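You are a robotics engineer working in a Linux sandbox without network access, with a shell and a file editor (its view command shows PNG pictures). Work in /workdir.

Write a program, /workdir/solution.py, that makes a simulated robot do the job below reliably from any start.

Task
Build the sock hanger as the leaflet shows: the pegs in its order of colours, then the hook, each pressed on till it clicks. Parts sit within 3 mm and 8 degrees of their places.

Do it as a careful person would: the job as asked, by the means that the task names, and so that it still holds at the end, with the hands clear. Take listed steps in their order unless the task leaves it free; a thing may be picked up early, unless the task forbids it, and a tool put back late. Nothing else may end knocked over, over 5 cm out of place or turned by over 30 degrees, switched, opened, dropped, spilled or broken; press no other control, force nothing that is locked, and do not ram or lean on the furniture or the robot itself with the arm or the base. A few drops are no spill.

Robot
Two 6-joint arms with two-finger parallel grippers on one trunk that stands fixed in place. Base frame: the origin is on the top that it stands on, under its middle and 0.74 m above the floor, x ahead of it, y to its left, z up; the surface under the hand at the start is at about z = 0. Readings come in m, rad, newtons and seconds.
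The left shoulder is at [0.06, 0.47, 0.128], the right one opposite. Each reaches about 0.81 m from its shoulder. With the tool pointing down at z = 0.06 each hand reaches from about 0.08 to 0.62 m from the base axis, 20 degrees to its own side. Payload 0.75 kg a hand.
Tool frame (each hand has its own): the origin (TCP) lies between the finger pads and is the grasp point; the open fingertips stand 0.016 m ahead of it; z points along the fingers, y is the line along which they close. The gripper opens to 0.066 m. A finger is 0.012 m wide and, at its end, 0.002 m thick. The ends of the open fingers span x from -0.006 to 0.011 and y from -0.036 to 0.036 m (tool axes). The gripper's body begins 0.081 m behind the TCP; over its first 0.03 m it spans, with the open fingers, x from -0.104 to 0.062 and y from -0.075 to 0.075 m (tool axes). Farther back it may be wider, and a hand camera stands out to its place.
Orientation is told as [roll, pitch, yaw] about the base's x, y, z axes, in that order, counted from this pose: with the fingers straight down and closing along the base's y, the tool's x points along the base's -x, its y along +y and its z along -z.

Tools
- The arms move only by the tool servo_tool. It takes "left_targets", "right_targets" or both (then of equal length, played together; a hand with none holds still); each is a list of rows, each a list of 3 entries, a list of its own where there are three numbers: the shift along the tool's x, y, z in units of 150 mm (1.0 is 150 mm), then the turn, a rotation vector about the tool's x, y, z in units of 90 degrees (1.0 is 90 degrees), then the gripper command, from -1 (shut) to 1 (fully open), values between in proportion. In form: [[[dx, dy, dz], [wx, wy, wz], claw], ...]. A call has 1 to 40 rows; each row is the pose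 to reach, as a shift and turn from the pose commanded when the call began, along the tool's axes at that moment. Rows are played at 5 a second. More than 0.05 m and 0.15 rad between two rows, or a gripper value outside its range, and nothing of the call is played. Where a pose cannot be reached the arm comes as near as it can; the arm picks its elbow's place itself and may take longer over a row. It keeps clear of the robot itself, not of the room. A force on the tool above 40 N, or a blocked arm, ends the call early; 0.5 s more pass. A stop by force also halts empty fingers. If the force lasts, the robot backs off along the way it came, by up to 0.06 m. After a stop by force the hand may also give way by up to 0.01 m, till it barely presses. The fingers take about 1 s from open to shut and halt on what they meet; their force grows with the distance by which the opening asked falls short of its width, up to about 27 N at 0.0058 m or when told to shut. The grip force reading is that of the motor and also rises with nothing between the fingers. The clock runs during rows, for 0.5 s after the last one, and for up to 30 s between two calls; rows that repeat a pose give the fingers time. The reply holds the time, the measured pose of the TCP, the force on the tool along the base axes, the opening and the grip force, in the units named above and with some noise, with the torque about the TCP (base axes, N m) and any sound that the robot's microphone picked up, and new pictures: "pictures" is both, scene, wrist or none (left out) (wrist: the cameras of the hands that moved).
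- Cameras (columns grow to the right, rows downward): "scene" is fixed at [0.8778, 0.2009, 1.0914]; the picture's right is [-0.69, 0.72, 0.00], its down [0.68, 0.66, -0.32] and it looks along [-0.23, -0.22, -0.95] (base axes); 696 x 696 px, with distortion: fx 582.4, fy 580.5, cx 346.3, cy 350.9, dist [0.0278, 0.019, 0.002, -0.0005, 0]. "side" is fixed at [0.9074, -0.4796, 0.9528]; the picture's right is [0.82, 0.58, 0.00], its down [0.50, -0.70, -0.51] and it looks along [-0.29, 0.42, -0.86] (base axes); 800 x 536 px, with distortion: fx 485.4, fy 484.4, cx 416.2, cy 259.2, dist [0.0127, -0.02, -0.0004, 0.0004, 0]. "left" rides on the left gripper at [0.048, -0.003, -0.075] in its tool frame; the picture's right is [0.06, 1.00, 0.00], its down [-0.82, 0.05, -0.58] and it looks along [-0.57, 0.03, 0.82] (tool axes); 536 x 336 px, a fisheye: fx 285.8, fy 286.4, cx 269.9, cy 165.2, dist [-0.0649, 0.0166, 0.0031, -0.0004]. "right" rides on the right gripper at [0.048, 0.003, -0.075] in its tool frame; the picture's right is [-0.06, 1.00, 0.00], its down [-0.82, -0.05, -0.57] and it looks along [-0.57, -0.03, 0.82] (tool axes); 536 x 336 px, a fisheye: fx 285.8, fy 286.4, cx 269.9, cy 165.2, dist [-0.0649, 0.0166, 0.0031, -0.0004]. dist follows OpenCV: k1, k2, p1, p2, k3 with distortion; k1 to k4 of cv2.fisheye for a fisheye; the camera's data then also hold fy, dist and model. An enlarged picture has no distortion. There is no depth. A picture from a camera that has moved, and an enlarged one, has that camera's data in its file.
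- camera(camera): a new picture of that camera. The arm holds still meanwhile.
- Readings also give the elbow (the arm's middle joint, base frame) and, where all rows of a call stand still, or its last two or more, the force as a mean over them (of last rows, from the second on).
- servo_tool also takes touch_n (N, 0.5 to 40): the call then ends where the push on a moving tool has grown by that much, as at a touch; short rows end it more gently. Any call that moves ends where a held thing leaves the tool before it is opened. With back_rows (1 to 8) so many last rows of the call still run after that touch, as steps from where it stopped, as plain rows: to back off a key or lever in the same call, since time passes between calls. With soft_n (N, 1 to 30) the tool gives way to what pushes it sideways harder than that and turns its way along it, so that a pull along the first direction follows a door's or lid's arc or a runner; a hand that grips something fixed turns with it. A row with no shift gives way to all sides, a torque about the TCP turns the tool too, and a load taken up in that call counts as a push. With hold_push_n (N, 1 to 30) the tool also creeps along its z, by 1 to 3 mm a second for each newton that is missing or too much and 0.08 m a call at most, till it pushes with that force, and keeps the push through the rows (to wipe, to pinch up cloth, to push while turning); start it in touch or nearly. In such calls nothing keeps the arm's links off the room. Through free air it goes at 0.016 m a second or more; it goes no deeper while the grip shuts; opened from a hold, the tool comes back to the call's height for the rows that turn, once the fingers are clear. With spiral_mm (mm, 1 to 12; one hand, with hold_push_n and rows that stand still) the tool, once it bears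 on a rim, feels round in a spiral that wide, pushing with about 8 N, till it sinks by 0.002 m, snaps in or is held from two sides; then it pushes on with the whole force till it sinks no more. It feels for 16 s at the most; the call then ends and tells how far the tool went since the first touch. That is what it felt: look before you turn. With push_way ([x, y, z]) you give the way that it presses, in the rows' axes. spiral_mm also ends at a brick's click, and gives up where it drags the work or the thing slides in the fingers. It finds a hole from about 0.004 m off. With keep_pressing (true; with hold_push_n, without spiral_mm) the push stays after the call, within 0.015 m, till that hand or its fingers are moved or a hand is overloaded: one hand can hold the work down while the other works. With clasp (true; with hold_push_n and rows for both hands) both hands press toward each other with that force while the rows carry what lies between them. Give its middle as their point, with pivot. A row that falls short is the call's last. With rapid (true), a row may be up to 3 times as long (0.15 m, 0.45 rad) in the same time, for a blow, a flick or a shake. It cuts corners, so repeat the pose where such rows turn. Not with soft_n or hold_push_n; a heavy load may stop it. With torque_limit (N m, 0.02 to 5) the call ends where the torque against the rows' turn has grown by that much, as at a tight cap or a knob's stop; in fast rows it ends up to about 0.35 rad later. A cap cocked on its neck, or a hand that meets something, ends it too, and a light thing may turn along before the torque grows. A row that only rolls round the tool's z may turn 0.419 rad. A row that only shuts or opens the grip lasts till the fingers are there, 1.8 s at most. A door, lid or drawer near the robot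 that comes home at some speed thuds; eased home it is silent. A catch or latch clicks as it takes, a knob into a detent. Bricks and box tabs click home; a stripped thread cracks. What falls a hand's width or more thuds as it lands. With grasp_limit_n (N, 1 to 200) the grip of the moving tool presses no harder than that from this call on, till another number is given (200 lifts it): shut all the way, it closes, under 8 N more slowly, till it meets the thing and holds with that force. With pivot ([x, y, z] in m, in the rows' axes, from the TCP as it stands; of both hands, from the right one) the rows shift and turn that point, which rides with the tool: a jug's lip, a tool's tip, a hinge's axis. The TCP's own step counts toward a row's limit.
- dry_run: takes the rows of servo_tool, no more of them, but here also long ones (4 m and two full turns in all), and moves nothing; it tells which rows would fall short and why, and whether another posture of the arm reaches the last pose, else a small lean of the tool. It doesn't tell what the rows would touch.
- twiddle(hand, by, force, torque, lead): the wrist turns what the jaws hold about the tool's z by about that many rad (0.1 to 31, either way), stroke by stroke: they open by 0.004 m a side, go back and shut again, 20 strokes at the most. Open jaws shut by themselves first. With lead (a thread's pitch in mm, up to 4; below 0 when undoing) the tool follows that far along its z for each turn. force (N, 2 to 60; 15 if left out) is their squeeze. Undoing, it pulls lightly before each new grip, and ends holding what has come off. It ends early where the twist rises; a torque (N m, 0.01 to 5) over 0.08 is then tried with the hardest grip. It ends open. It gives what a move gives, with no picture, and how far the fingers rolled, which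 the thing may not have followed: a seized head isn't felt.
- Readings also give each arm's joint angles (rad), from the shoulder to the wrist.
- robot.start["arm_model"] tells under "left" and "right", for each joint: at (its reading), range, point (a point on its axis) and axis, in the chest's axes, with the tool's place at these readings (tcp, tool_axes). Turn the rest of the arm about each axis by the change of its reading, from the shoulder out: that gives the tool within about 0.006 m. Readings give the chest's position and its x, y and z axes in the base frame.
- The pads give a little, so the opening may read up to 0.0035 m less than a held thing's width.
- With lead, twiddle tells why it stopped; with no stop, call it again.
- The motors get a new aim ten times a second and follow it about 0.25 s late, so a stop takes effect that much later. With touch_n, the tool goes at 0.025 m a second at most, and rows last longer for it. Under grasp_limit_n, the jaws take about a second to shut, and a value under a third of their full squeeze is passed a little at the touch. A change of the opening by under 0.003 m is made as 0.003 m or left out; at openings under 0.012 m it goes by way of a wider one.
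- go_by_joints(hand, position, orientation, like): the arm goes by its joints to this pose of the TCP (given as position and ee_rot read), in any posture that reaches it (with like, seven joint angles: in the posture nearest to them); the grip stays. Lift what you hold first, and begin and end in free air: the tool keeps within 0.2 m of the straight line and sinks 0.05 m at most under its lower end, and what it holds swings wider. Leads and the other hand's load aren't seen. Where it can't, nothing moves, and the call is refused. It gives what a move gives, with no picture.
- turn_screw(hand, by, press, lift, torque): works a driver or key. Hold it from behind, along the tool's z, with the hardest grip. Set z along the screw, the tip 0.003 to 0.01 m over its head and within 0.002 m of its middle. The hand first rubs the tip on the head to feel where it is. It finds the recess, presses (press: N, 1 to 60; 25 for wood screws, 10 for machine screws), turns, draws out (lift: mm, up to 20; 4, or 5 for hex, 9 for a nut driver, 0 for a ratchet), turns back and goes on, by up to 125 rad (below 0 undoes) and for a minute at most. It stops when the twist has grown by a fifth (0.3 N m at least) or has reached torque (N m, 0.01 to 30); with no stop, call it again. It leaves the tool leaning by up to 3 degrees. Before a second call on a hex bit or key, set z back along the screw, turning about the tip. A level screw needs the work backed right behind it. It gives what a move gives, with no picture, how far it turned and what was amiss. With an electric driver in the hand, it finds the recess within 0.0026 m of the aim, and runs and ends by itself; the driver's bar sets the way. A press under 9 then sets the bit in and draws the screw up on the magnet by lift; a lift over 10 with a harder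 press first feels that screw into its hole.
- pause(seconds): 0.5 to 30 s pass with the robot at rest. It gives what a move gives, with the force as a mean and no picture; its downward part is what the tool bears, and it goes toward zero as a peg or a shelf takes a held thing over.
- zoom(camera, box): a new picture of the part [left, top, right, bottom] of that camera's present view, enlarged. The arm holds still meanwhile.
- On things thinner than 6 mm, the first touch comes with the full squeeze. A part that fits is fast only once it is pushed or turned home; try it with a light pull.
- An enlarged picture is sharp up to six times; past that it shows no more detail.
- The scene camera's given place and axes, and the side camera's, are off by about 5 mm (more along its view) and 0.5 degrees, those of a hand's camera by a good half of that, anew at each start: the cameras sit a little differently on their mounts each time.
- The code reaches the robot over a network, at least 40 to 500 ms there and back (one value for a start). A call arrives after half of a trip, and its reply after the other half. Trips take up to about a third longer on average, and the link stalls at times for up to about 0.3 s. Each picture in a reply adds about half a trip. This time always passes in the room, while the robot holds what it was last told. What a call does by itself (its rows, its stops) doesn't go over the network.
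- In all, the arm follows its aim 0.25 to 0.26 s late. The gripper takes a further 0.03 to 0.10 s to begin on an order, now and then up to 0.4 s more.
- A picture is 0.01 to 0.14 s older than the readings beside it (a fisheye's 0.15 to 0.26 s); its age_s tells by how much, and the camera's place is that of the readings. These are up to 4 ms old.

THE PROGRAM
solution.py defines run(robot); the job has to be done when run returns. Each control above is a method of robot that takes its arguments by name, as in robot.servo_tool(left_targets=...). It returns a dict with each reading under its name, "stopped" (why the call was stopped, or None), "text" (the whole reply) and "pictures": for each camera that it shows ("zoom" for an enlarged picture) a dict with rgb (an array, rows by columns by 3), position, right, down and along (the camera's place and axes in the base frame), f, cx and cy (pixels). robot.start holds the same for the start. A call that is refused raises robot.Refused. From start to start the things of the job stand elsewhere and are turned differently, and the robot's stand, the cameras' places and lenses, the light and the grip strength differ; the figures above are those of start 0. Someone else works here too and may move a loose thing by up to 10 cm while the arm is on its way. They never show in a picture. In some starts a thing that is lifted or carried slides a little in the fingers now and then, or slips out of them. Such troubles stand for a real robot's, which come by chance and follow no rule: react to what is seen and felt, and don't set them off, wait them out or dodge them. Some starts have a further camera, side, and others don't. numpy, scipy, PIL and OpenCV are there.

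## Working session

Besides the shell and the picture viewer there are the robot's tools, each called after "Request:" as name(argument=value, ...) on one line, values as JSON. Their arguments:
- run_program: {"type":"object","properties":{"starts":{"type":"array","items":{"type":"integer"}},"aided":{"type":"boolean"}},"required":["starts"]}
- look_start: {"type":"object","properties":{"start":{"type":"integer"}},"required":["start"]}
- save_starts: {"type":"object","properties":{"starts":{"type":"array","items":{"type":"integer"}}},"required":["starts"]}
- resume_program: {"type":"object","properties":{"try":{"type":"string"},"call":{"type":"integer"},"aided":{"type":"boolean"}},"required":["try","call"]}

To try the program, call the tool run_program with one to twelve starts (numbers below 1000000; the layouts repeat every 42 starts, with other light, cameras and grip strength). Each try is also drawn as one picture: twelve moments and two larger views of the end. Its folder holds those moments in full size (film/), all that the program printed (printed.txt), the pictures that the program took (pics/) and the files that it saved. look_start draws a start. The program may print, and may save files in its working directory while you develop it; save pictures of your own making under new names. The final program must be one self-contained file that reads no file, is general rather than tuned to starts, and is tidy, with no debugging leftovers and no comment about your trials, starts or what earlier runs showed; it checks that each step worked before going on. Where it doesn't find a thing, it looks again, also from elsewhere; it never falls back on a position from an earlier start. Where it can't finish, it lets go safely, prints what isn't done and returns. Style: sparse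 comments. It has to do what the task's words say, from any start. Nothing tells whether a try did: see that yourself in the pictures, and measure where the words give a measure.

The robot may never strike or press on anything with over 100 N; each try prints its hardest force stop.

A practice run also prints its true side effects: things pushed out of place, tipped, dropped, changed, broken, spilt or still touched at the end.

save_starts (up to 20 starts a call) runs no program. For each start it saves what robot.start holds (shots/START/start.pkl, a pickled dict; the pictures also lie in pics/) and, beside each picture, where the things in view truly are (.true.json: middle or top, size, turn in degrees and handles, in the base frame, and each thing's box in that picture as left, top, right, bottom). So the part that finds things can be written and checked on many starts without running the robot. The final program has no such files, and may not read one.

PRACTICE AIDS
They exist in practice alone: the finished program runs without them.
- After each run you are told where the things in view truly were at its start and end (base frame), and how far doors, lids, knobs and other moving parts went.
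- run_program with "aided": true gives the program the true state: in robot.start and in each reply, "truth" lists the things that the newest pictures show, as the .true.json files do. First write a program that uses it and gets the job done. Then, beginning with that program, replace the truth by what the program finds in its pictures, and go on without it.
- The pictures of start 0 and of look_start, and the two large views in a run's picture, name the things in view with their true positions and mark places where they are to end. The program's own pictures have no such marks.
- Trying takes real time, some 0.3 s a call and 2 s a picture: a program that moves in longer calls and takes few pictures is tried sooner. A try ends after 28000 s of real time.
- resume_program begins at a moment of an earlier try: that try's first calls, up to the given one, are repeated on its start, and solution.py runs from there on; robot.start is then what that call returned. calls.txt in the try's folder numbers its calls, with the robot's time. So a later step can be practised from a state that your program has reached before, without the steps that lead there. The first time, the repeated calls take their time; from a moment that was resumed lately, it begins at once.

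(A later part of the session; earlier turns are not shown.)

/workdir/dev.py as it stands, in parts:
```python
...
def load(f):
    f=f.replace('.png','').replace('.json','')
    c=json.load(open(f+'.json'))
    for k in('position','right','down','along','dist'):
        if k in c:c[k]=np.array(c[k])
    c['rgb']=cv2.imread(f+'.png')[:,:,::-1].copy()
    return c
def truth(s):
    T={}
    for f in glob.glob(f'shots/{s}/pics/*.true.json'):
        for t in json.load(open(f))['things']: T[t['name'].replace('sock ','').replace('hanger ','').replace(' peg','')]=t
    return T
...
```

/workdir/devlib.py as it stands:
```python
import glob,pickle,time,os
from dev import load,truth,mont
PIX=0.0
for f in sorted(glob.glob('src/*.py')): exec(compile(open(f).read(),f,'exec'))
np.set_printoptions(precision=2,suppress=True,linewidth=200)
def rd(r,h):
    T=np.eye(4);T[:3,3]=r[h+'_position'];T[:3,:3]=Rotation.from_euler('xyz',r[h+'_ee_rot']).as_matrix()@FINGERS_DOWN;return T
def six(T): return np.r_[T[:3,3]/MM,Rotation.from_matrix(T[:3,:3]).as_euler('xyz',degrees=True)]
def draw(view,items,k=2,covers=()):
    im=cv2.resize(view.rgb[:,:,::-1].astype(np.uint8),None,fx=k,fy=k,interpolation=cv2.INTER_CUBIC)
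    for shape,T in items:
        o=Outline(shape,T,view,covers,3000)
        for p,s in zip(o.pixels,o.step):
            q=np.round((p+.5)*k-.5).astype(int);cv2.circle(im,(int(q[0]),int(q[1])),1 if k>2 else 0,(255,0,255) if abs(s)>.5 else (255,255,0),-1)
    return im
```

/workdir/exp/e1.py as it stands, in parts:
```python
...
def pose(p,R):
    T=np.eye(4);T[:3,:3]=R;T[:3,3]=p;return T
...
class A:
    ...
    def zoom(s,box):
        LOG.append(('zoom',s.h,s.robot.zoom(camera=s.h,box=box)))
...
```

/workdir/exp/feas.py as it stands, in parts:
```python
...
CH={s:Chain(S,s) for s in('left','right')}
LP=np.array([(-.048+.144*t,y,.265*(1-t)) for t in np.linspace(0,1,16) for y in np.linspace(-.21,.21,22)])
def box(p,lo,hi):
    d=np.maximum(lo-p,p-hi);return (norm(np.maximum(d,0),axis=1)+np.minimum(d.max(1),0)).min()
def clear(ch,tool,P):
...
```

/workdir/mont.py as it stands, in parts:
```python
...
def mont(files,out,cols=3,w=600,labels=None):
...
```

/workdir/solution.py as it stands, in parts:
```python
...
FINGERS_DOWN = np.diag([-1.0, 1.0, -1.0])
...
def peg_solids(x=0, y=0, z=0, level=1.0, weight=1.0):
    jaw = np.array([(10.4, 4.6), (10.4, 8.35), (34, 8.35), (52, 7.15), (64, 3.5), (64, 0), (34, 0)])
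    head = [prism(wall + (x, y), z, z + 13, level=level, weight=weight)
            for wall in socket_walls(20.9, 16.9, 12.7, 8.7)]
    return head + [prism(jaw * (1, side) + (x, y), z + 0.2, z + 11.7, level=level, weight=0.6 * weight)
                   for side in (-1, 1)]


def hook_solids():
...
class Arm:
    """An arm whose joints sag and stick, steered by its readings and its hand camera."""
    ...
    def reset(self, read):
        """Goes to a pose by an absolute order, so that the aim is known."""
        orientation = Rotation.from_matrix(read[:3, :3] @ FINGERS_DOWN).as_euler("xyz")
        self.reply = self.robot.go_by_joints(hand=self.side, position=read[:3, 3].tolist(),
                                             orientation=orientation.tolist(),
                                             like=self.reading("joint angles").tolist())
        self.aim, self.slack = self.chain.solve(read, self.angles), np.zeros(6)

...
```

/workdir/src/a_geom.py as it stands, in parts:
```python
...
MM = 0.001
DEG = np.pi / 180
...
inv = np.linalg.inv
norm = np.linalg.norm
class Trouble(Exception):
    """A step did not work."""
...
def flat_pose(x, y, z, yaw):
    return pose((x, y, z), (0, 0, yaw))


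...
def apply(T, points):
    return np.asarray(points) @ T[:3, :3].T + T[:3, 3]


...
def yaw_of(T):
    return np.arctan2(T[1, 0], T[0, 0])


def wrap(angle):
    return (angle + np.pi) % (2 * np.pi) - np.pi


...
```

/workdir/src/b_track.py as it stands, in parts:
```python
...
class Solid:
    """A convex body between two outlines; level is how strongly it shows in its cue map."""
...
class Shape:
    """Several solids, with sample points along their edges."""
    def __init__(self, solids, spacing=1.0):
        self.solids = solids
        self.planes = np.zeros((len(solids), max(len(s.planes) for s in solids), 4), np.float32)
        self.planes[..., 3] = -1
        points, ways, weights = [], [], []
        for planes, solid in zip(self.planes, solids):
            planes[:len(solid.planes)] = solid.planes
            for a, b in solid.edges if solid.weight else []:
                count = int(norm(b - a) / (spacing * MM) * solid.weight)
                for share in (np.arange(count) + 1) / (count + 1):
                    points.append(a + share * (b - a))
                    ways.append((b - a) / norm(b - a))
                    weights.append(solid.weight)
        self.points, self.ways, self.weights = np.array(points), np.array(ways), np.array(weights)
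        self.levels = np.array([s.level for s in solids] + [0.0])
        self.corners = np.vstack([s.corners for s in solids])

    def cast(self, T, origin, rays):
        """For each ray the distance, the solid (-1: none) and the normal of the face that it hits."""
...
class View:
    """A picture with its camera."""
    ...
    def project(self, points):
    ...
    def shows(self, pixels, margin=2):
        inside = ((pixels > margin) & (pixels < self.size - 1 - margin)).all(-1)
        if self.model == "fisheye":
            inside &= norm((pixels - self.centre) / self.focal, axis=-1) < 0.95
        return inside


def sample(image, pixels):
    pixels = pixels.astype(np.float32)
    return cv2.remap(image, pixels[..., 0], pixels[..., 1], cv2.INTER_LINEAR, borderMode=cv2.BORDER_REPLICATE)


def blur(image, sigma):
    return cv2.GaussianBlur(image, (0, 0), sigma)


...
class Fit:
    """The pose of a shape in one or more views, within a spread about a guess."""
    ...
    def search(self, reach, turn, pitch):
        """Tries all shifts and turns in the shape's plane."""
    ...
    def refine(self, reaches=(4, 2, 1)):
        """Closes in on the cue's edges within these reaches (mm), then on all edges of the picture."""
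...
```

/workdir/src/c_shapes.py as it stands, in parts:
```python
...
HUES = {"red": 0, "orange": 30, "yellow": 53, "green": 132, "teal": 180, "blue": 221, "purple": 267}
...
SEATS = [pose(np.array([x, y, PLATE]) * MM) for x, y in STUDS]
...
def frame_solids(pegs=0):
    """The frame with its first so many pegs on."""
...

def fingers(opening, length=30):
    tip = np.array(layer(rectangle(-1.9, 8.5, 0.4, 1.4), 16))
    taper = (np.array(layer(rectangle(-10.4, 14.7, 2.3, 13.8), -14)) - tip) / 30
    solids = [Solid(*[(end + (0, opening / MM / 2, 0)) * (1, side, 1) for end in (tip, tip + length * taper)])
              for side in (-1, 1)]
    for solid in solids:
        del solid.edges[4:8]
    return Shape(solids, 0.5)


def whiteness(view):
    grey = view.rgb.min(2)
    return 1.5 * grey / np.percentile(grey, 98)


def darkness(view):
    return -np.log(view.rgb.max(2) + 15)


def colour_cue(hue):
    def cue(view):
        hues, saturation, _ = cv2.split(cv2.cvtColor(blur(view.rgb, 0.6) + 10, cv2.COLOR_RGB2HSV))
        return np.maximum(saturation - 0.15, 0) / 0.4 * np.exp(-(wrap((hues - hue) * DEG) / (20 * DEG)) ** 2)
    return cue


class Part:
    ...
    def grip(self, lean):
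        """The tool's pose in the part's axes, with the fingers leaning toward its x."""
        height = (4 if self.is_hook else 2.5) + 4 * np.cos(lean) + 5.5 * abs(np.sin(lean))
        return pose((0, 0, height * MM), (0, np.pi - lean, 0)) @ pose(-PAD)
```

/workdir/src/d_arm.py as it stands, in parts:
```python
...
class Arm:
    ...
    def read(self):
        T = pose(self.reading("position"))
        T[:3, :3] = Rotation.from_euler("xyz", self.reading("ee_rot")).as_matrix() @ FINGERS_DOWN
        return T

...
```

```bash
cd /workdir && cat > exp/feas2.py <<'E'
from feas import *
peg,hook=Part('red'),Part('hook')
OUT=np.array([(x,y*s,0) for s in(-1,1) for x,y in[(-.024,.168),(-.005,.168),(.013,.168),(.04,.158),(.064,.155),(-.05,.09),(-.08,.018)]])
def gap(F,T):
    g=[]
    for n in('peg tray','hook tray','leaflet'):
        if n not in T:g.append(.099);continue
        t=T[n];p=apply(inv(flat_pose(*t['centre'][:2],0,t['yaw']*DEG))@F,OUT)[:,:2];h=np.array(t['size'][:2])/2
        g.append(box(p,-h,h))
    return np.array(g)
for s in range(42):
    T=truth(s);tp=lambda t,z,dx:flat_pose(*t['centre'][:2],z,(t['yaw']-90)*DEG)@pose((dx,0,0))
    F=tp(T['frame'],0,.0335);P=apply(tp(T['leaflet'],0,0),LP);row=str((gap(F,T)*1000).astype(int))
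    for k in(2,3,4,5,7):
        o=[]
        for dx,dy in sorted(itertools.product((-.03,-.015,0,.015,.03),np.arange(-.04,.041,.01)),key=norm):
            G=pose((dx,dy,0))@F
            if norm((dx,dy))>.043 or (norm((dx,dy))>.001 and gap(G,T).min()<.008):continue
            for side in CH:
              for lean in range(0,36,5):
                r,c,g=clear(CH[side],G@SEATS[k]@(hook if k==7 else peg).grip(lean*DEG),P)
                o.append((min(c,g,(.6-r)*2,.022)-.03*norm((dx,dy)),-lean,side[0],r,c,g,dx,dy))
            if max(o)[0]>.02:break
        b=max(o);row+=' | %s%2d c%3.0f %s%s'%(b[2],-b[1],min(b[4],b[5])*1e3,'%3.0f,%3.0f'%(b[6]*1e3,b[7]*1e3) if norm(b[6:])>.001 else ' '*7,'*' if b[0]<.015 else ' ')
    print('%2d'%s,row)
E
./py exp/feas2.py
```

```text
Counter({'frame': 46, 'red': 46, 'orange': 46, 'yellow': 46, 'green': 46, 'teal': 46, 'blue': 46, 'purple': 46, 'hook': 46, 'leaflet': 46, 'hook tray': 46, 'peg tray': 42})
 0 [64 68 98] | r20 c 24          | r25 c 23   0,-40  | l10 c 32          | l 0 c 72          | r30 c 21   0,-10 
 1 [81 62 94] | r10 c 41          | r35 c 22          | l 5 c 42          | l 0 c 76          | r10 c 23         
 2 [ 27  44 150] | r20 c 79          | r35 c 46   0,-10  | l10 c 21 -15, 20  | l 5 c 34          | r20 c 42         
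 3 [ 73  46 122] | r35 c 38   0,-10  | l10 c 23   0, 30  | l10 c 35          | l 0 c 57          | l20 c 22   0, 10 
 4 [99 63 88] | l25 c 23   0, 20  | l15 c 39          | l 5 c 64          | l 0 c 91          | l 0 c 40         
 5 [41 53 84] | r25 c 28   0,-20  | l25 c 27          | l 0 c 34          | l 0 c 58          | l 5 c 27         
 6 [51 33 82] | r15 c 50          | r25 c 23 -15,-20  | l15 c 22  15, 20  | l 0 c 35          | r10 c 24 -15,-20 
 7 [80 34 96] | r20 c 25          | l10 c 43          | l 0 c 81          | l 0 c 97          | l 0 c 37         
 8 [ 54  67 100] | r20 c 41          | r25 c 26   0,-30  | l30 c 23 -15, 20  | l 0 c 35          | r10 c 22   0,-20 
 9 [ 74  35 107] | r35 c 22   0,-20  | l35 c 19 -30, 20  | l 0 c 25          | l 0 c 44          | l35 c 20         
10 [ 28  73 109] | r10 c 90          | r25 c 56          | r35 c 22 -15,-10  | l 0 c 23   0, 10  | r10 c 59         
11 [ 24  73 104] | r15 c 51          | r25 c 26  15,-20  | l15 c 22          | l 0 c 50          | r15 c 22   0,-10 
12 [ 40  33 141] | r25 c 80          | r35 c 48          | l10 c 21          | l 0 c 51          | r20 c 53         
13 [ 54  57 115] | r15 c 38          | l30 c 20          | l 5 c 63          | l 0 c 91          | l10 c 23         
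14 [ 60  38 132] | r25 c 25          | l25 c 24   0, 20  | l10 c 50          | l 0 c 81          | l10 c 26   0, 20 
15 [36 76 90] | r10 c 78          | l35 c 21 -15, 10  | l35 c 27          | l20 c 23          | l20 c 27         
16 [ 55  18 116] | r15 c 48          | r25 c 24          | l 0 c 54          | l 0 c 82          | r 5 c 23         
17 [55 37 97] | r10 c 79          | r30 c 32   0,-10  | l30 c 23          | l 0 c 24          | r15 c 33   0,-10 
18 [ 48  81 102] | r15 c 60          | r25 c 20          | l30 c 12 -15, 40* | l30 c 22 -15, 10  | r10 c 21         
19 [ 49 108  82] | r 5 c 44          | r10 c 24   0,-20  | l10 c 25   0, 30  | l 0 c 38          | r 0 c 22   0,-10 
20 [44 73 81] | r 5 c 22          | l15 c 40          | l 5 c 60          | l 0 c 82          | l 0 c 42         
21 [18 43 84] | r10 c 80          | r30 c 30   0,-10  | l 0 c 22          | l 0 c 38          | r15 c 31   0,-10 
22 [ 43  69 131] | r35 c 43          | r35 c 23 -30,-30  | l35 c 23 -30, 10  | l 0 c 26          | l35 c 23 -15, 20 
23 [ 38  69 106] | r10 c 42          | r20 c 25   0,-30  | l20 c 23   0, 10  | l15 c 46          | r 5 c 23   0,-30 
24 [ 27  63 143] | r15 c105          | r30 c 67          | r35 c 31 -30,-10  | l35 c 21   0, 10  | r15 c 69         
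25 [ 51  77 121] | r10 c 93          | r25 c 61          | r35 c 37 -15,-20  | l10 c 23   0, 20  | r10 c 63         
26 [ 99  44 143] | r15 c 74          | r35 c 32 -15,-10  | l15 c 25          | l10 c 48          | l35 c 23         
27 [26 63 96] | r 5 c 75          | r25 c 30          | l30 c 22   0, 30  | l20 c 22          | r10 c 30         
28 [29 61 90] | r 5 c 47          | l15 c 22   0, 30  | l10 c 32          | l 5 c 60          | l10 c 22  15, 20 
29 [55 68 75] | l35 c 21 -15, 10  | l15 c 34          | l10 c 58          | l 0 c 72          | l 0 c 36         
30 [121  33  94] | r20 c 23   0,-20  | l10 c 32          | l 0 c 64          | l 0 c 92          | l 0 c 31         
31 [46 58 54] | r20 c 27          | l15 c 22          | l 0 c 66          | l 0 c 98          | l 0 c 23         
32 [102  66 140] | r25 c 22          | l25 c 30          | l10 c 69          | l 0 c101          | l10 c 32         
33 [20 37 81] | r15 c 57          | l35 c 20   0, 10  | l 0 c 29          | l 0 c 49          | l15 c 24         
34 [ 56  38 106] | r 5 c 45          | l15 c 28          | l 5 c 59          | l 0 c 88          | l 0 c 30         
35 [ 57  31 124] | r15 c 43          | l30 c 21          | l10 c 52          | l 0 c 77          | l10 c 23         
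36 [ 32  44 102] | r10 c 24   0,-10  | l20 c 29          | l 5 c 66          | l 0 c 97          | l 5 c 32         
37 [ 99  66 109] | r25 c 48          | r30 c 24   0,-10  | l 5 c 22          | l 0 c 55          | r20 c 24         
38 [32 64 98] | r 5 c 62          | r25 c 28   0,-10  | l20 c 21  15, 20  | l10 c 36          | r10 c 27   0,-10 
39 [ 30  29 104] | r10 c 80          | r25 c 42          | l35 c 24          | l 0 c 44          | r10 c 44         
40 [ 35  50 116] | r15 c 43          | r30 c 25   0,-20  | l15 c 36          | l 5 c 69          | r10 c 21 -15,-10 
41 [ 85  50 117] | r30 c 26          | l15 c 25   0, 20  | l 5 c 45          | l 0 c 74          | l 0 c 26   0, 20 
```

```bash
cd /workdir
cat > exp/top.py <<'E'
from devlib import *
import sys
CELL=.002
XS,YS=np.arange(.1,.8,CELL),np.arange(-.66,.66,CELL)
def top(view,z):
    P=np.stack(np.meshgrid(XS,YS,[z],indexing='ij'),-1)[:,:,0]
    u=view.project(P);return sample(view.rgb,u)*view.shows(u)[...,None]
ims=[]
for s in map(int,sys.argv[1:]):
    v=View(load(f'shots/{s}/pics/'+[f for f in os.listdir(f'shots/{s}/pics') if f.endswith('scene.png')][0]))
    im=top(v,.008);L=np.log(blur(im,1)+8);ch=np.stack([L[...,1]-(L[...,0]+L[...,2])/2,(L[...,0]-L[...,2])/2,L.mean(2)],-1)
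    mid=ch[100:250,230:430].reshape(-1,3);m=np.median(mid,0);print(s,m,np.median(abs(mid-m),0)*100)
    d=norm((ch-m)/(.05,.08,.7),axis=2)
    ims+=[im[...,::-1].astype(np.uint8),cv2.applyColorMap((d*128).clip(0,255).astype(np.uint8),cv2.COLORMAP_JET)]
mont(ims,'v/top.png',4,400)
E
./py exp/top.py 0 1 2 3 4 5 6 7 8 9 34 45
```

```text
0 [ 0.12 -0.01  4.8 ] [0.97 0.62 9.07]
1 [ 0.12 -0.04  4.85] [0.7  0.61 5.44]
2 [0.09 0.04 4.85] [0.63 0.41 7.46]
3 [ 0.11 -0.06  4.89] [0.7  0.67 9.28]
4 [ 0.09 -0.03  4.94] [ 1.04  0.75 12.11]
5 [ 0.1  -0.07  4.81] [0.81 0.77 9.91]
6 [0.1  0.   4.99] [ 0.87  0.98 12.38]
7 [ 0.09 -0.06  4.87] [0.75 0.49 7.91]
8 [ 0.07 -0.03  4.83] [1.24 0.84 9.67]
9 [ 0.1  -0.04  4.76] [ 1.04  0.85 12.1 ]
34 [ 0.07 -0.04  4.86] [1.2  0.97 7.98]
45 [ 0.12 -0.07  4.96] [0.88 0.69 9.79]
```

View /workdir/v/top.png

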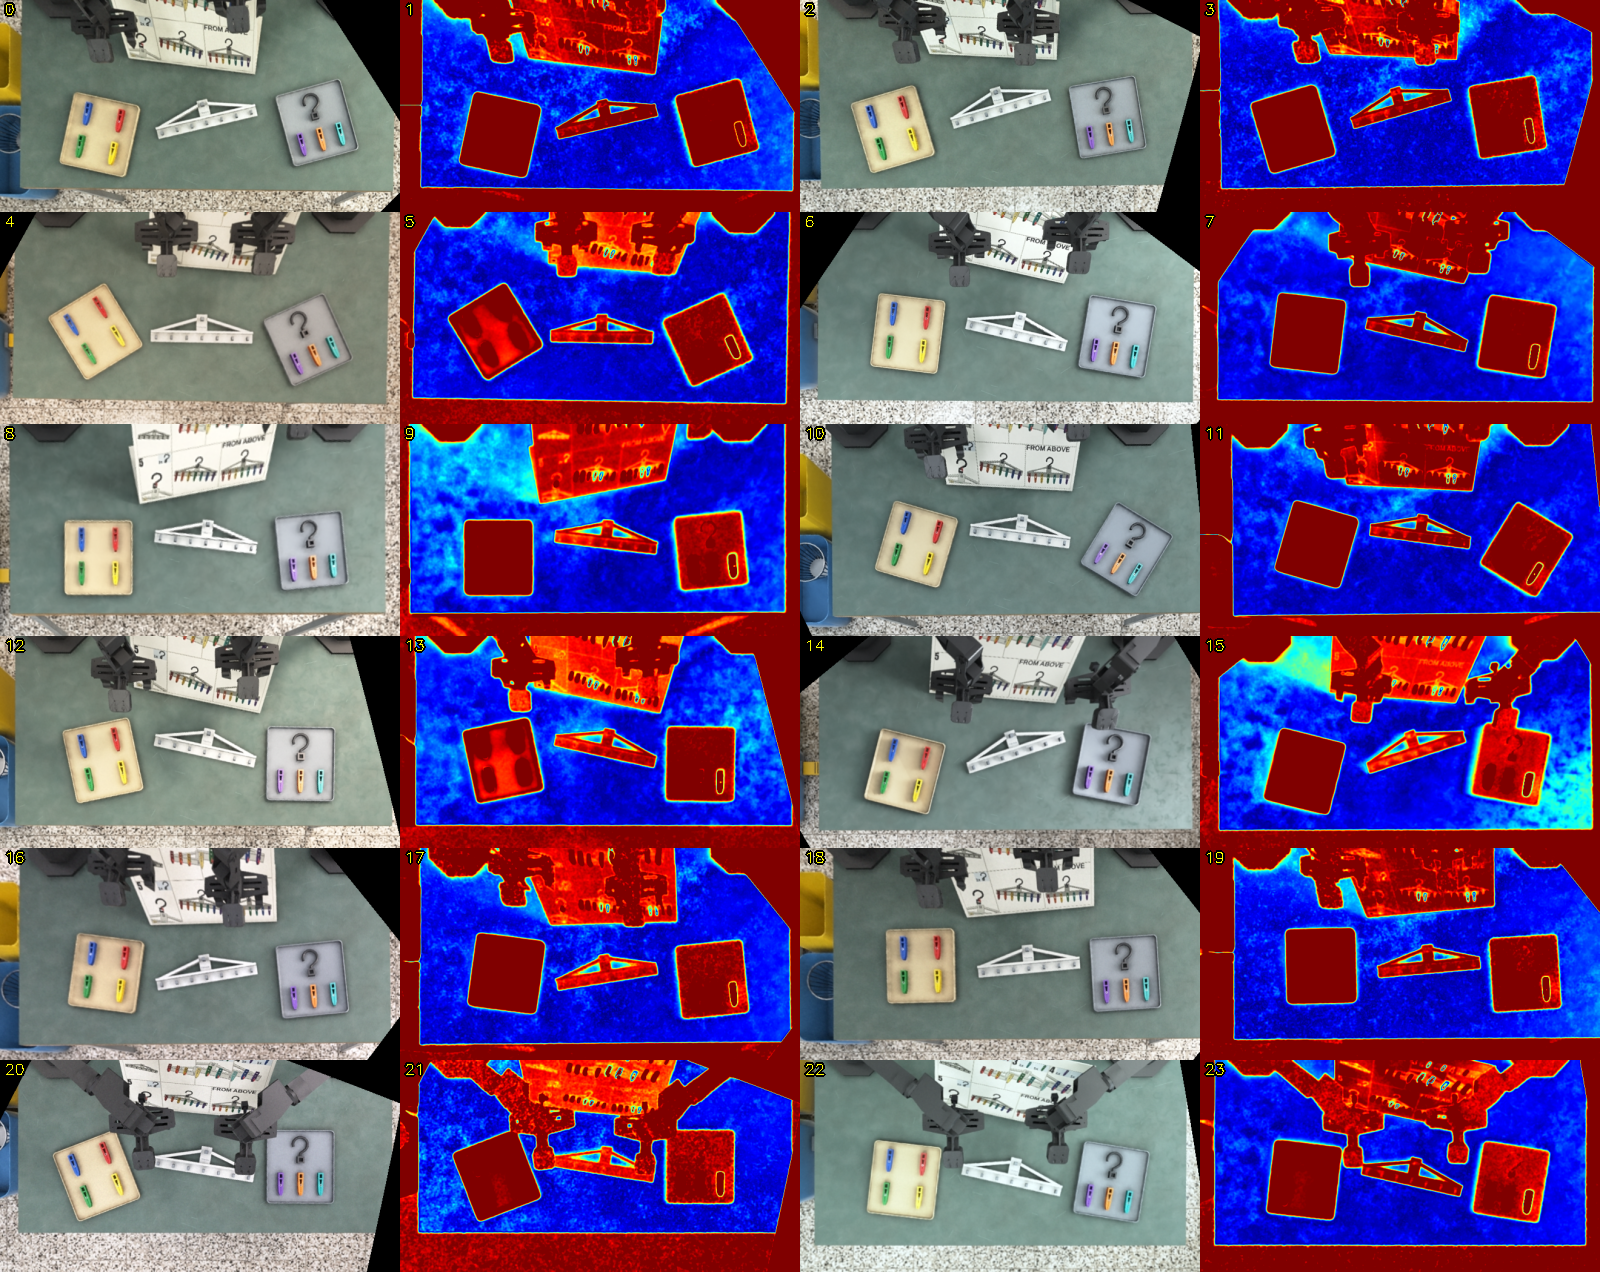

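```bash
cd /workdir && python3 - <<'E'
import re
s=open('src/c_shapes.py').read()
s=s.replace('''def fingers(opening, length=30):''','''def leaflet_face(across, up):
    """Points of the printed side; across runs from -1 to 1 as it is read, up from 0 to 1."""
    across, up = np.meshgrid(across, up)
    return np.stack([96 - 144 * up, 210 * across, 265 * up], -1) * MM


def leaflet_shape():
    face = leaflet_face([-1, 1], [0, 1]).reshape(4, 3)[[0, 1, 3, 2]] / MM
    return Shape([Solid(face, face - (1, 0, 0))], 4)


def fingers(opening, length=30):''')
s=s.replace('''def colour_cue(hue):
    def cue(view):
        hues, saturation, _ = cv2.split(cv2.cvtColor(blur(view.rgb, 0.6) + 10, cv2.COLOR_RGB2HSV))
''','''def hue_and_saturation(rgb):
    return cv2.split(cv2.cvtColor(np.float32(rgb) + 10, cv2.COLOR_RGB2HSV))[:2]


def name_colours(colours):
    """Gives each of several colours another peg's name."""
    hues = hue_and_saturation([colours])[0].reshape(-1, 1)
    _, names = linear_sum_assignment(wrap((hues - list(HUES.values())) * DEG) ** 2)
    return [list(HUES)[k] for k in names]


def colour_cue(hue):
    def cue(view):
        hues, saturation = hue_and_saturation(blur(view.rgb, 0.6))
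''')
open('src/c_shapes.py','w').write(s)
E
cat > src/e_survey.py <<'E'


# ---------------------------------------------------------------- the table, seen by a fixed camera

CELL = 2 * MM
GRID = np.stack(np.meshgrid(np.arange(0.1, 0.8, CELL), np.arange(-0.66, 0.66, CELL), 10 * MM), -1)[:, :, 0]


def cells(points):
    return (points - GRID[0, 0])[..., :2] / CELL


def stamp(size, outlines):
    mask = np.zeros(size, np.uint8)
    for outline in outlines:
        cv2.fillConvexPoly(mask, cv2.convexHull(np.int32(outline * 16)), 1, shift=4)
    return mask


def grown(mask, radius):
    return cv2.dilate(mask, cv2.getStructuringElement(cv2.MORPH_ELLIPSE, (2 * radius + 1,) * 2))


class Survey:
    def __init__(self, robot, camera):
        self.robot, self.camera = robot, camera
        self.view = View(robot.camera(camera=camera)["pictures"][camera])
        self.pixels = self.view.project(GRID)
        self.bare = self.bare_table()
        self.leaflet = self.find_leaflet()
        self.obstacle = apply(self.leaflet, leaflet_face(np.linspace(-1, 1, 22), np.linspace(0, 1, 16))).reshape(-1, 3)
        printed = grown(stamp(self.view.rgb.shape[:2], [self.view.project(self.obstacle)]), 2)
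        self.table = stamp(self.bare.shape, [cv2.findNonZero(self.bare)]) > sample(printed, self.pixels)

    def bare_table(self):
        red, green, blue = cv2.split(np.log(blur(sample(self.view.rgb, self.pixels), 1) + 8))
        tint = np.dstack([(green - (red + blue) / 2) / 0.05, (red - blue) / 0.16, green / 0.7])
        shown = self.view.shows(self.pixels)
        usual = np.median(tint[shown & (norm(GRID - (0.48, 0, 0), axis=2) < 0.2)], 0)
        alike = np.uint8(shown & (norm(tint - usual, axis=2) < 1.05))
        _, labels, stats, _ = cv2.connectedComponentsWithStats(cv2.medianBlur(alike, 5))
        return np.uint8(labels == 1 + stats[1:, cv2.CC_STAT_AREA].argmax())

    def room(self, shape=None, T=None):
        """How far each cell is from the nearest thing, other than the given one."""
        own = [cells(apply(T, solid.corners)) for solid in shape.solids] if shape else []
        own = grown(stamp(self.bare.shape, [np.vstack(own)] if own else []), 4)
        return cv2.distanceTransform(self.bare | own, cv2.DIST_L2, 5) * CELL

    def close_up(self, points):
        pixels = self.view.project(points)
        low, high = pixels.min(0), pixels.max(0)
        half = np.maximum((high - low) / 2 + 12, 45)
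        box = np.clip([(low + high) / 2 - half, (low + high) / 2 + half], 0, self.view.size)
        return View(self.robot.zoom(camera=self.camera, box=box.astype(int).ravel().tolist())["pictures"]["zoom"])

    def matches(self, shape, image, count):
        """The poses at which the shape, seen from above, stands out most in the image."""
        plan = sample(image, self.pixels)
        corners = [solid.corners - shape.middle for solid in shape.solids]
        radius = int(norm(np.vstack(corners)[:, :2], axis=1).max() / CELL) + 5
        yaws = np.linspace(-np.pi, np.pi, int(1.4 * radius), endpoint=False)
        scores = []
        for yaw in yaws:
            outlines = [apply(flat_pose(0, 0, 0, yaw), points)[:, :2] / CELL + radius for points in corners]
            inside = stamp((2 * radius + 1,) * 2, outlines)
            around = grown(inside, 3) - inside
            scores.append(cv2.filter2D(plan, -1, np.float32(inside / inside.sum() - around / around.sum())))
        best, found = np.max(scores, 0) * self.table, []
        while len(found) < count and best.max() > 0.08:
            cell = np.unravel_index(best.argmax(), best.shape)
            T = flat_pose(*GRID[cell][:2], 0, yaws[np.argmax([score[cell] for score in scores])]) @ pose(-shape.middle)
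            self.score = getattr(self, "score", []) + [best.max()]
            best *= 1 - grown(stamp(best.shape, [cells(apply(T, shape.corners * 1.6 - shape.middle * 0.6))]), 1)
            found.append(T)
        return found

    def confirm(self, name, shape, cue, guesses, turns=(0,)):
        for guess in guesses:
            views = [self.close_up(apply(guess, shape.corners))]
            fits = [Fit(shape, guess @ flat_pose(*shape.middle, turn) @ pose(-shape.middle), views, cue,
                        (8, 8, 0.1, 0.1, 0.1, 8), pivot=shape.middle).search(8 * MM, 8 * DEG, 2 * MM).refine()
                    for turn in turns]
            best = max(fits, key=lambda fit: fit.quality)
            if best.quality > 0.45:
                return best.T
        raise Trouble(f"the {self.camera} camera does not show the {name}")

    def find_leaflet(self):
        fit = Fit(leaflet_shape(), pose((0.2, 0, 0)), [self.view], whiteness, (99, 99, 0.1, 0.1, 0.1, 30))
        if fit.search(0.18, 30 * DEG, 15 * MM).refine((25, 12, 6)).quality < 0.2:
            raise Trouble(f"the {self.camera} camera does not show the leaflet")
        self.lq = fit.quality
        return fit.T

    def find_frame(self, shape):
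        return self.confirm("frame", shape, whiteness, self.matches(shape, whiteness(self.view), 2))

    def find_part(self, part):
        if part.is_hook:
            return self.confirm(part.name, part.shape, part.cue, self.matches(part.shape, darkness(self.view), 4))
        found = self.matches(part.shape, hue_and_saturation(self.view.rgb)[1], len(HUES))
        colours = [sample(self.view.rgb, self.view.project(apply(T, part.shape.points))[None])[0].mean(0) for T in found]
        guesses = [T for T, name in zip(found, name_colours(colours)) if name == part.colour]
        return self.confirm(part.name, part.shape, part.cue, guesses, (0, np.pi))
E
python3 - <<'E'
s=open('/workdir/src/b_track.py').read()
s=s.replace('''        self.corners = np.vstack([s.corners for s in solids])
''','''        self.corners = np.vstack([s.corners for s in solids])
        self.middle = (self.corners.min(0) + self.corners.max(0)) * (0.5, 0.5, 0)
''')
open('/workdir/src/b_track.py','w').write(s)
E
cat > exp/surv.py <<'E'
from devlib import *
import sys
from multiprocessing import Pool
cv2.setNumThreads(1)
class R:
    def __init__(s,S):s.start=S
    def camera(s,camera):return s.start
peg,hook=Part('red'),Part('hook');FS=Shape(frame_solids())
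def one(a):
    s,cam=a
    S=pickle.load(open(f'shots/{s}/start.pkl','rb'));T=truth(s);tp=lambda t,z,dx:flat_pose(*t['centre'][:2],z,(t['yaw']-90)*DEG)@pose((dx,0,0))
    t0=time.time()
    try:V=Survey(R(S),cam)
    except Trouble as e:return f'{s} {e}'
    e=lambda A,B:'(%3.0f %3.0f %4.0f)'%(*((A[:3,3]-B[:3,3])[:2]*1e3),wrap(yaw_of(A)-yaw_of(B))/DEG)
    t1=time.time();o='%2d L%s q%.2f'%(s,e(V.leaflet,tp(T['leaflet'],0,0)),V.lq)
    V.score=[];f=V.matches(FS,whiteness(V.view),2);o+=' F%s %s'%(e(f[0],tp(T['frame'],0,.0335)),np.array(V.score));t2=time.time()
    V.score=[];f=V.matches(hook.shape,darkness(V.view),2);o+=' H%s %s'%(e(f[0],tp(T['hook'],0,.034)),np.array(V.score))
    V.score=[];f=V.matches(peg.shape,hue_and_saturation(V.view.rgb)[1],8);sc=np.array(V.score[6:]);f=f[:7]
    c=[sample(V.view.rgb, V.view.project(apply(X, peg.shape.points))[None])[0].mean(0) for X in f]
    d=[norm(apply(X,peg.shape.middle)[:2]-T[n]['centre'][:2])*1e3 for X,n in zip(f,name_colours(c))]
    return o+' P n%d max%3.0f %s'%(len(f),max(d),sc)+(' t %.1f %.1f %.1f'%(t1-t0,t2-t1,time.time()-t2) if s==0 else '')
with Pool(6) as p:print('\n'.join(p.map(one,[(s,sys.argv[1]) for s in range(46)])))
E
nproc; OMP_NUM_THREADS=1 OPENBLAS_NUM_THREADS=1 ./py exp/surv.py scene
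```

```text
2
 0 L( -9   8   -2) q0.52 F( -1  11   -1) [0.67 0.31] H( -0  10   -1) [0.38 0.28] P n7 max 12 [0.17 0.12] t 1.1 4.8 2.6
 1 L(-18  -1    2) q0.43 F(-10   7    1) [0.72 0.3 ] H(-16   0   -4) [0.37 0.28] P n7 max 21 [0.22 0.13]
 2 L(-143 -77    5) q0.34 F( -2  -5   -1) [0.66 0.3 ] H(  2  -7   -1) [0.44 0.29] P n7 max263 [0.15 0.14]
 3 L(  9  94   -2) q0.30 F( -2   7    0) [0.74 0.39] H( -0  10    4) [0.43 0.28] P n7 max 11 [0.21 0.1 ]
 4 L(-14 -17   -1) q0.42 F( -4 -15   -0) [0.6  0.32] H( -5 -15   -0) [0.44 0.26] P n7 max 22 [0.15 0.11]
 5 L(  3  -9    1) q0.65 F(  5  -5    1) [0.71 0.35] H(  0 -13   -2) [0.46 0.27] P n7 max  9 [0.14 0.11]
 6 L( -7   6    0) q0.62 F( -4   3   -1) [0.67 0.33] H( -2   1   -4) [0.4  0.25] P n7 max  8 [0.14 0.09]
 7 L(  8   6    0) q0.55 F( 14   7    0) [0.71 0.3 ] H( 14   6    6) [0.4  0.33] P n7 max 17 [0.21 0.11]
 8 L( 15  -1    0) q0.48 F( 21   4    1) [0.66 0.33] H( -7 -318  -68) [0.33 0.33] P n7 max 25 [0.17 0.13]
 9 L(  0   6    1) q0.57 F(  2   8   -1) [0.64 0.33] H(  1   6    2) [0.32 0.3 ] P n7 max  9 [0.18 0.11]
10 L(-12   4   -1) q0.48 F( -5   5   -0) [0.66 0.28] H( -4   1   -4) [0.35 0.31] P n7 max 12 [0.19 0.13]
11 L( -8 -13    1) q0.37 F( -0  -2   -1) [0.6  0.35] H(  2  -3    2) [0.4 0.3] P n7 max831 [0.16 0.14]
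12 L( -5  -4   -0) q0.50 F(  0  -4   -0) [0.74 0.3 ] H( -1  -8   -3) [0.43 0.27] P n7 max259 [0.2  0.14]
13 L(-125 114   -9) q0.39 F(  2  -0   -0) [0.71 0.35] H(  2  -1   -1) [0.42 0.31] P n7 max  6 [0.19 0.1 ]
14 L( -4  -7    0) q0.56 F( -0  -6    1) [0.67 0.33] H(  2 -11    1) [0.49 0.35] P n7 max 10 [0.17 0.1 ]
15 L(  3  -1   -1) q0.56 F( 10   3   -0) [0.66 0.29] H( 10  -5   -3) [0.41 0.27] P n7 max 10 [0.15 0.11]
16 L(-22 -130   -5) q0.33 F(  5   1   -1) [0.64 0.28] H(  8  -1   -2) [0.49 0.41] P n7 max 10 [0.13 0.11]
17 L(-13   9   -1) q0.42 F( -7  -7    1) [0.63 0.32] H( -7 -14   -4) [0.44 0.34] P n7 max 16 [0.16 0.11]
18 L( -5  -0   -0) q0.52 F( -0   1    1) [0.65 0.36] H( -4  -6   -6) [0.4  0.24] P n7 max  6 [0.17 0.11]
19 L( 10   4    1) q0.40 F( 16   3   -2) [0.64 0.38] H( 16  -2    4) [0.42 0.31] P n7 max 17 [0.2  0.19]
20 L(  1  -0    0) q0.57 F(  3  -2    0) [0.63 0.32] H(  4  -1    3) [0.5  0.33] P n7 max  7 [0.16 0.1 ]
21 L( -3  -7   -2) q0.47 F(  3  -6   -0) [0.68 0.34] H(  6 -10   -1) [0.44 0.27] P n7 max 10 [0.2 0.1]
22 L( -6 -10   -1) q0.60 F( -2 -11    0) [0.66 0.33] H( -1 -15   -2) [0.44 0.25] P n7 max 16 [0.2 0.1]
23 L(-14   9    0) q0.54 F( -6   2    1) [0.61 0.33] H( -6   2   -3) [0.51 0.28] P n7 max  9 [0.19 0.11]
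24 L( -9   2    1) q0.51 F( -5   0   -1) [0.59 0.3 ] H( -7  -5   -6) [0.38 0.23] P n7 max 12 [0.19 0.12]
25 L( -2  16   -1) q0.41 F(  3  13   -0) [0.73 0.31] H(  3  11    1) [0.45 0.26] P n7 max 15 [0.16 0.11]
26 L(-14 -34    1) q0.51 F( -0  -2   -2) [0.6  0.32] H( -1  -2    1) [0.43 0.3 ] P n7 max  5 [0.12 0.1 ]
27 L( -6   4    0) q0.55 F(  2   4   -0) [0.71 0.29] H(  1  -1    0) [0.42 0.38] P n7 max  7 [0.2 0.1]
28 L( 18  48    1) q0.35 F( 11 -11   -0) [0.64 0.33] H(  7 -20   -5) [0.4  0.29] P n7 max 19 [0.2 0.1]
29 L(-11   7    0) q0.58 F(  1   5   -1) [0.67 0.31] H(  1   4    2) [0.38 0.29] P n7 max  7 [0.17 0.11]
30 L(-17   4    0) q0.52 F(-11   5   -2) [0.58 0.28] H(-12   5   -0) [0.45 0.27] P n7 max 18 [0.14 0.12]
31 L(-16 -12    0) q0.69 F( -5  -6    0) [0.66 0.37] H( -6  -7   -1) [0.44 0.34] P n7 max 10 [0.17 0.1 ]
32 L( -1 -12   -0) q0.51 F(  1  -9    0) [0.64 0.31] H(  2 -11    2) [0.39 0.25] P n7 max 12 [0.16 0.1 ]
33 L(-13  28   -1) q0.33 F( -6  -7   -0) [0.67 0.32] H( -5 -10    3) [0.41 0.27] P n7 max 12 [0.2 0.1]
34 L(-12   3   -0) q0.51 F( -3   5   -1) [0.7  0.32] H( -6   2   -5) [0.44 0.32] P n7 max  9 [0.17 0.11]
35 L(-14  -6    0) q0.47 F( -6  -0   -0) [0.63 0.34] H( -8  -3    4) [0.39 0.3 ] P n7 max  9 [0.21 0.1 ]
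36 L(  2   4   -1) q0.64 F(  3   6    1) [0.66 0.32] H(  4  -3   -5) [0.39 0.29] P n7 max 10 [0.19 0.12]
37 L(  2   1    1) q0.62 F(  6   3    1) [0.69 0.31] H(  2   7    5) [0.48 0.27] P n7 max  9 [0.16 0.1 ]
38 L( -3  12   -1) q0.53 F(  2  11    0) [0.67 0.33] H(  5   8    1) [0.42 0.28] P n7 max 12 [0.19 0.1 ]
39 L( -7   6    0) q0.60 F( -4   5   -1) [0.66 0.22] H( -6   6    1) [0.37 0.3 ] P n7 max 10 [0.17 0.12]
40 L(-17   8   -3) q0.38 F( -6  -2   -1) [0.62 0.32] H( -5  -7   -3) [0.39 0.3 ] P n7 max 11 [0.18 0.14]
41 L( -1  77   -2) q0.28 F( -4  -4   -1) [0.69 0.29] H( -4  -6    2) [0.41 0.27] P n7 max 11 [0.17 0.13]
42 L(-12   9    1) q0.62 F( -7  11   -1) [0.58 0.31] H(-12  14   -1) [0.49 0.29] P n7 max 19 [0.15 0.13]
43 L(-19   8    1) q0.55 F( -6   5    1) [0.7  0.29] H( -8   0   -4) [0.39 0.3 ] P n7 max 12 [0.21 0.12]
44 L(-16   4    0) q0.59 F(-12   5   -1) [0.64 0.34] H(-10   5   -1) [0.44 0.28] P n7 max 22 [0.16 0.12]
45 L(-16  -4   -0) q0.47 F(-10  -7    0) [0.74 0.26] H(-10 -10    4) [0.39 0.36] P n7 max 14 [0.16 0.1 ]
```

```bash
cd /workdir && cat > exp/e4.py <<'E'

def run(robot):
    T={t['name'].split()[0] if 'sock peg' in t['name'] else t['name']:t for t in robot.start['truth']}
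    for s in('left','right'):
        a=Arm(robot,s);P=pose([.38,.6*a.sign,.25]);P[:3,:3]=FINGERS_DOWN;a.reset(P)
    for cam in('scene','side'):
        V=Survey.__new__(Survey);V.robot,V.camera=robot,cam;V.view=View(robot.camera(camera=cam)['pictures'][cam])
        tp=lambda t,z,dx:flat_pose(*t['centre'][:2],z,(t['yaw']-90)*DEG)@pose((dx,0,0))
        V.close_up(apply(tp(T['hanger leaflet'],0,0),leaflet_shape().corners))
        V.close_up(apply(tp(T['sock hanger frame'],0,.0335),Shape(frame_solids()).corners))
        V.close_up(apply(tp(T['hanger hook'],0,.034),Shape(hook_solids()).corners))
        V.close_up(apply(tp(T['yellow'],0,-.0268),Shape(peg_solids()).corners))
        V.close_up(np.array([(x,y,0) for x in(.3,.7) for y in(-.5,.5)]))
E
cat src/*.py exp/e4.py > solution.py
```

```text
(no output)
```

Request:
run_program(starts=[2,8,11,13,34], aided=true)

```text
start 2: the program ran to its end; ended at 8 s after 14 calls; force stops 0; side effects: none; picture: runs/009_start2/film.png
truly, at the start (base frame, m): sock hanger frame middle [0.486, 0.01, 0.009], turned 90.0 degrees; red sock peg middle [0.426, -0.323, 0.011], turned 122.0 degrees; orange sock peg middle [0.57, 0.383, 0.011], turned 115.0 degrees; yellow sock peg middle [0.518, -0.264, 0.011], turned 122.0 degrees; green sock peg middle [0.577, -0.357, 0.011], turned 122.0 degrees; teal sock peg middle [0.542, 0.442, 0.011], turned 115.0 degrees; blue sock peg middle [0.485, -0.416, 0.011], turned 122.0 degrees; purple sock peg middle [0.597, 0.324, 0.011], turned 115.0 degrees; hanger hook middle [0.466, 0.334, 0.01], turned 115.0 degrees; hanger leaflet middle [0.193, 0.045, 0.133], turned 86.0 degrees; hanger peg tray middle [0.504, -0.338, 0.007], turned 122.0 degrees; hanger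 hook tray middle [0.518, 0.359, 0.007], turned 115.0 degrees
truly, at the end (base frame, m): sock hanger frame middle [0.486, 0.01, 0.009], turned 90.0 degrees; red sock peg middle [0.426, -0.323, 0.011], turned 122.0 degrees; orange sock peg middle [0.57, 0.383, 0.011], turned 115.0 degrees; yellow sock peg middle [0.518, -0.264, 0.011], turned 122.0 degrees; green sock peg middle [0.577, -0.357, 0.011], turned 122.0 degrees; teal sock peg middle [0.542, 0.442, 0.011], turned 115.0 degrees; blue sock peg middle [0.485, -0.416, 0.011], turned 122.0 degrees; purple sock peg middle [0.597, 0.324, 0.011], turned 115.0 degrees; hanger hook middle [0.466, 0.334, 0.01], turned 115.0 degrees; hanger hook tray middle [0.518, 0.359, 0.007], turned 115.0 degrees; hanger peg tray middle [0.504, -0.338, 0.007], turned 122.0 degrees

start 8: the program ran to its end; ended at 8 s after 14 calls; force stops 0; side effects: none; picture: runs/009_start8/film.png
truly, at the start (base frame, m): sock hanger frame middle [0.475, 0.015, 0.009], turned 99.0 degrees; red sock peg middle [0.441, -0.25, 0.011], turned 82.0 degrees; orange sock peg middle [0.573, 0.373, 0.011], turned 95.0 degrees; yellow sock peg middle [0.55, -0.265, 0.011], turned 82.0 degrees; green sock peg middle [0.535, -0.374, 0.011], turned 82.0 degrees; teal sock peg middle [0.568, 0.438, 0.011], turned 95.0 degrees; blue sock peg middle [0.426, -0.359, 0.011], turned 82.0 degrees; purple sock peg middle [0.579, 0.309, 0.011], turned 95.0 degrees; hanger hook middle [0.459, 0.363, 0.01], turned 95.0 degrees; hanger leaflet middle [0.229, 0.041, 0.133], turned 91.0 degrees; hanger hook tray middle [0.517, 0.368, 0.007], turned 95.0 degrees; hanger peg tray middle [0.491, -0.313, 0.007], turned 82.0 degrees
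truly, at the end (base frame, m): sock hanger frame middle [0.475, 0.015, 0.009], turned 99.0 degrees; red sock peg middle [0.441, -0.25, 0.011], turned 82.0 degrees; orange sock peg middle [0.573, 0.373, 0.011], turned 95.0 degrees; yellow sock peg middle [0.55, -0.265, 0.011], turned 82.0 degrees; green sock peg middle [0.535, -0.374, 0.011], turned 82.0 degrees; teal sock peg middle [0.568, 0.438, 0.011], turned 95.0 degrees; blue sock peg middle [0.426, -0.359, 0.011], turned 82.0 degrees; purple sock peg middle [0.579, 0.309, 0.011], turned 95.0 degrees; hanger hook middle [0.459, 0.363, 0.01], turned 95.0 degrees; hanger hook tray middle [0.517, 0.368, 0.007], turned 95.0 degrees; hanger peg tray middle [0.491, -0.313, 0.007], turned 82.0 degrees

start 11: the program ran to its end; ended at 10 s after 14 calls; force stops 0; side effects: none; picture: runs/009_start11/film.png
truly, at the start (base frame, m): sock hanger frame middle [0.458, 0.007, 0.009], turned 90.0 degrees; red sock peg middle [0.503, -0.258, 0.011], turned 69.0 degrees; orange sock peg middle [0.559, 0.365, 0.011], turned 93.0 degrees; yellow sock peg middle [0.606, -0.298, 0.011], turned 69.0 degrees; green sock peg middle [0.567, -0.4, 0.011], turned 69.0 degrees; teal sock peg middle [0.555, 0.429, 0.011], turned 93.0 degrees; blue sock peg middle [0.464, -0.361, 0.011], turned 69.0 degrees; purple sock peg middle [0.562, 0.3, 0.011], turned 93.0 degrees; hanger hook middle [0.444, 0.358, 0.01], turned 93.0 degrees; hanger leaflet middle [0.21, 0.016, 0.133], turned 87.0 degrees; hanger hook tray middle [0.502, 0.361, 0.007], turned 93.0 degrees; hanger peg tray middle [0.538, -0.331, 0.007], turned 69.0 degrees
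truly, at the end (base frame, m): sock hanger frame middle [0.458, 0.007, 0.009], turned 90.0 degrees; red sock peg middle [0.503, -0.258, 0.011], turned 69.0 degrees; orange sock peg middle [0.559, 0.365, 0.011], turned 93.0 degrees; yellow sock peg middle [0.606, -0.298, 0.011], turned 69.0 degrees; green sock peg middle [0.567, -0.4, 0.011], turned 69.0 degrees; teal sock peg middle [0.555, 0.429, 0.011], turned 93.0 degrees; blue sock peg middle [0.464, -0.361, 0.011], turned 69.0 degrees; purple sock peg middle [0.562, 0.3, 0.011], turned 93.0 degrees; hanger hook middle [0.444, 0.358, 0.01], turned 93.0 degrees; hanger hook tray middle [0.502, 0.361, 0.007], turned 93.0 degrees; hanger peg tray middle [0.538, -0.331, 0.007], turned 69.0 degrees

start 13: the program ran to its end; ended at 7 s after 14 calls; force stops 0; side effects: none; picture: runs/009_start13/film.png
truly, at the start (base frame, m): sock hanger frame middle [0.452, 0.006, 0.009], turned 103.0 degrees; red sock peg middle [0.452, -0.255, 0.011], turned 73.0 degrees; orange sock peg middle [0.57, 0.359, 0.011], turned 96.0 degrees; yellow sock peg middle [0.557, -0.287, 0.011], turned 73.0 degrees; green sock peg middle [0.526, -0.392, 0.011], turned 73.0 degrees; teal sock peg middle [0.563, 0.424, 0.011], turned 96.0 degrees; blue sock peg middle [0.42, -0.361, 0.011], turned 73.0 degrees; purple sock peg middle [0.576, 0.295, 0.011], turned 96.0 degrees; hanger hook middle [0.456, 0.348, 0.01], turned 96.0 degrees; hanger leaflet middle [0.187, 0.017, 0.133], turned 99.0 degrees; hanger hook tray middle [0.513, 0.354, 0.007], turned 96.0 degrees; hanger peg tray middle [0.492, -0.325, 0.007], turned 73.0 degrees
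truly, at the end (base frame, m): sock hanger frame middle [0.452, 0.006, 0.009], turned 103.0 degrees; red sock peg middle [0.452, -0.255, 0.011], turned 73.0 degrees; orange sock peg middle [0.57, 0.359, 0.011], turned 96.0 degrees; yellow sock peg middle [0.557, -0.287, 0.011], turned 73.0 degrees; green sock peg middle [0.526, -0.392, 0.011], turned 73.0 degrees; teal sock peg middle [0.563, 0.424, 0.011], turned 96.0 degrees; blue sock peg middle [0.42, -0.361, 0.011], turned 73.0 degrees; purple sock peg middle [0.576, 0.295, 0.011], turned 96.0 degrees; hanger hook middle [0.456, 0.348, 0.01], turned 96.0 degrees; hanger hook tray middle [0.513, 0.354, 0.007], turned 96.0 degrees; hanger peg tray middle [0.492, -0.325, 0.007], turned 73.0 degrees

start 34: the program ran to its end; ended at 6 s after 14 calls; force stops 0; side effects: none; picture: runs/009_start34/film.png
truly, at the start (base frame, m): sock hanger frame middle [0.435, 0.01, 0.009], turned 81.0 degrees; red sock peg middle [0.41, -0.315, 0.011], turned 111.0 degrees; orange sock peg middle [0.511, 0.322, 0.011], turned 90.0 degrees; yellow sock peg middle [0.513, -0.276, 0.011], turned 111.0 degrees; green sock peg middle [0.552, -0.379, 0.011], turned 111.0 degrees; teal sock peg middle [0.512, 0.387, 0.011], turned 90.0 degrees; blue sock peg middle [0.45, -0.418, 0.011], turned 111.0 degrees; purple sock peg middle [0.511, 0.257, 0.011], turned 90.0 degrees; hanger hook middle [0.397, 0.323, 0.01], turned 90.0 degrees; hanger leaflet middle [0.181, -0.019, 0.133], turned 85.0 degrees; hanger hook tray middle [0.455, 0.323, 0.007], turned 90.0 degrees; hanger peg tray middle [0.484, -0.346, 0.007], turned 111.0 degrees
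truly, at the end (base frame, m): sock hanger frame middle [0.435, 0.01, 0.009], turned 81.0 degrees; red sock peg middle [0.41, -0.315, 0.011], turned 111.0 degrees; orange sock peg middle [0.511, 0.322, 0.011], turned 90.0 degrees; yellow sock peg middle [0.513, -0.276, 0.011], turned 111.0 degrees; green sock peg middle [0.552, -0.379, 0.011], turned 111.0 degrees; teal sock peg middle [0.512, 0.387, 0.011], turned 90.0 degrees; blue sock peg middle [0.45, -0.418, 0.011], turned 111.0 degrees; purple sock peg middle [0.511, 0.257, 0.011], turned 90.0 degrees; hanger hook middle [0.397, 0.323, 0.01], turned 90.0 degrees; hanger peg tray middle [0.484, -0.346, 0.007], turned 111.0 degrees; hanger hook tray middle [0.455, 0.323, 0.007], turned 90.0 degrees
```

```bash
cd /workdir && ls runs/009_start2/pics | grep png | tr '\n' ' '; cat > exp/lf.py <<'E'
from devlib import *
ims=[]
for s in(2,8,11,13,34):
    fs=sorted(f for f in glob.glob(f'runs/009_start{s}/pics/*_zoom.png'))
    T=truth(s);tp=lambda t,z,dx:flat_pose(*t['centre'][:2],z,(t['yaw']-90)*DEG)@pose((dx,0,0))
    for f in (fs[0],)+((fs[5],) if s==2 else ()):
        v=View(load(f));ims.append(draw(v,[(leaflet_shape(),tp(T['leaflet'],0,0))],3))
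mont(ims,'v/lf.png',3,560)
E
./py exp/lf.py
```

```text
000_left.png 000_right.png 000_scene.png 000_side.png 003_scene.png 004_zoom.png 005_zoom.png 006_zoom.png 007_zoom.png 008_zoom.png 009_side.png 010_zoom.png 011_zoom.png 012_zoom.png 013_zoom.png 014_zoom.png 
```

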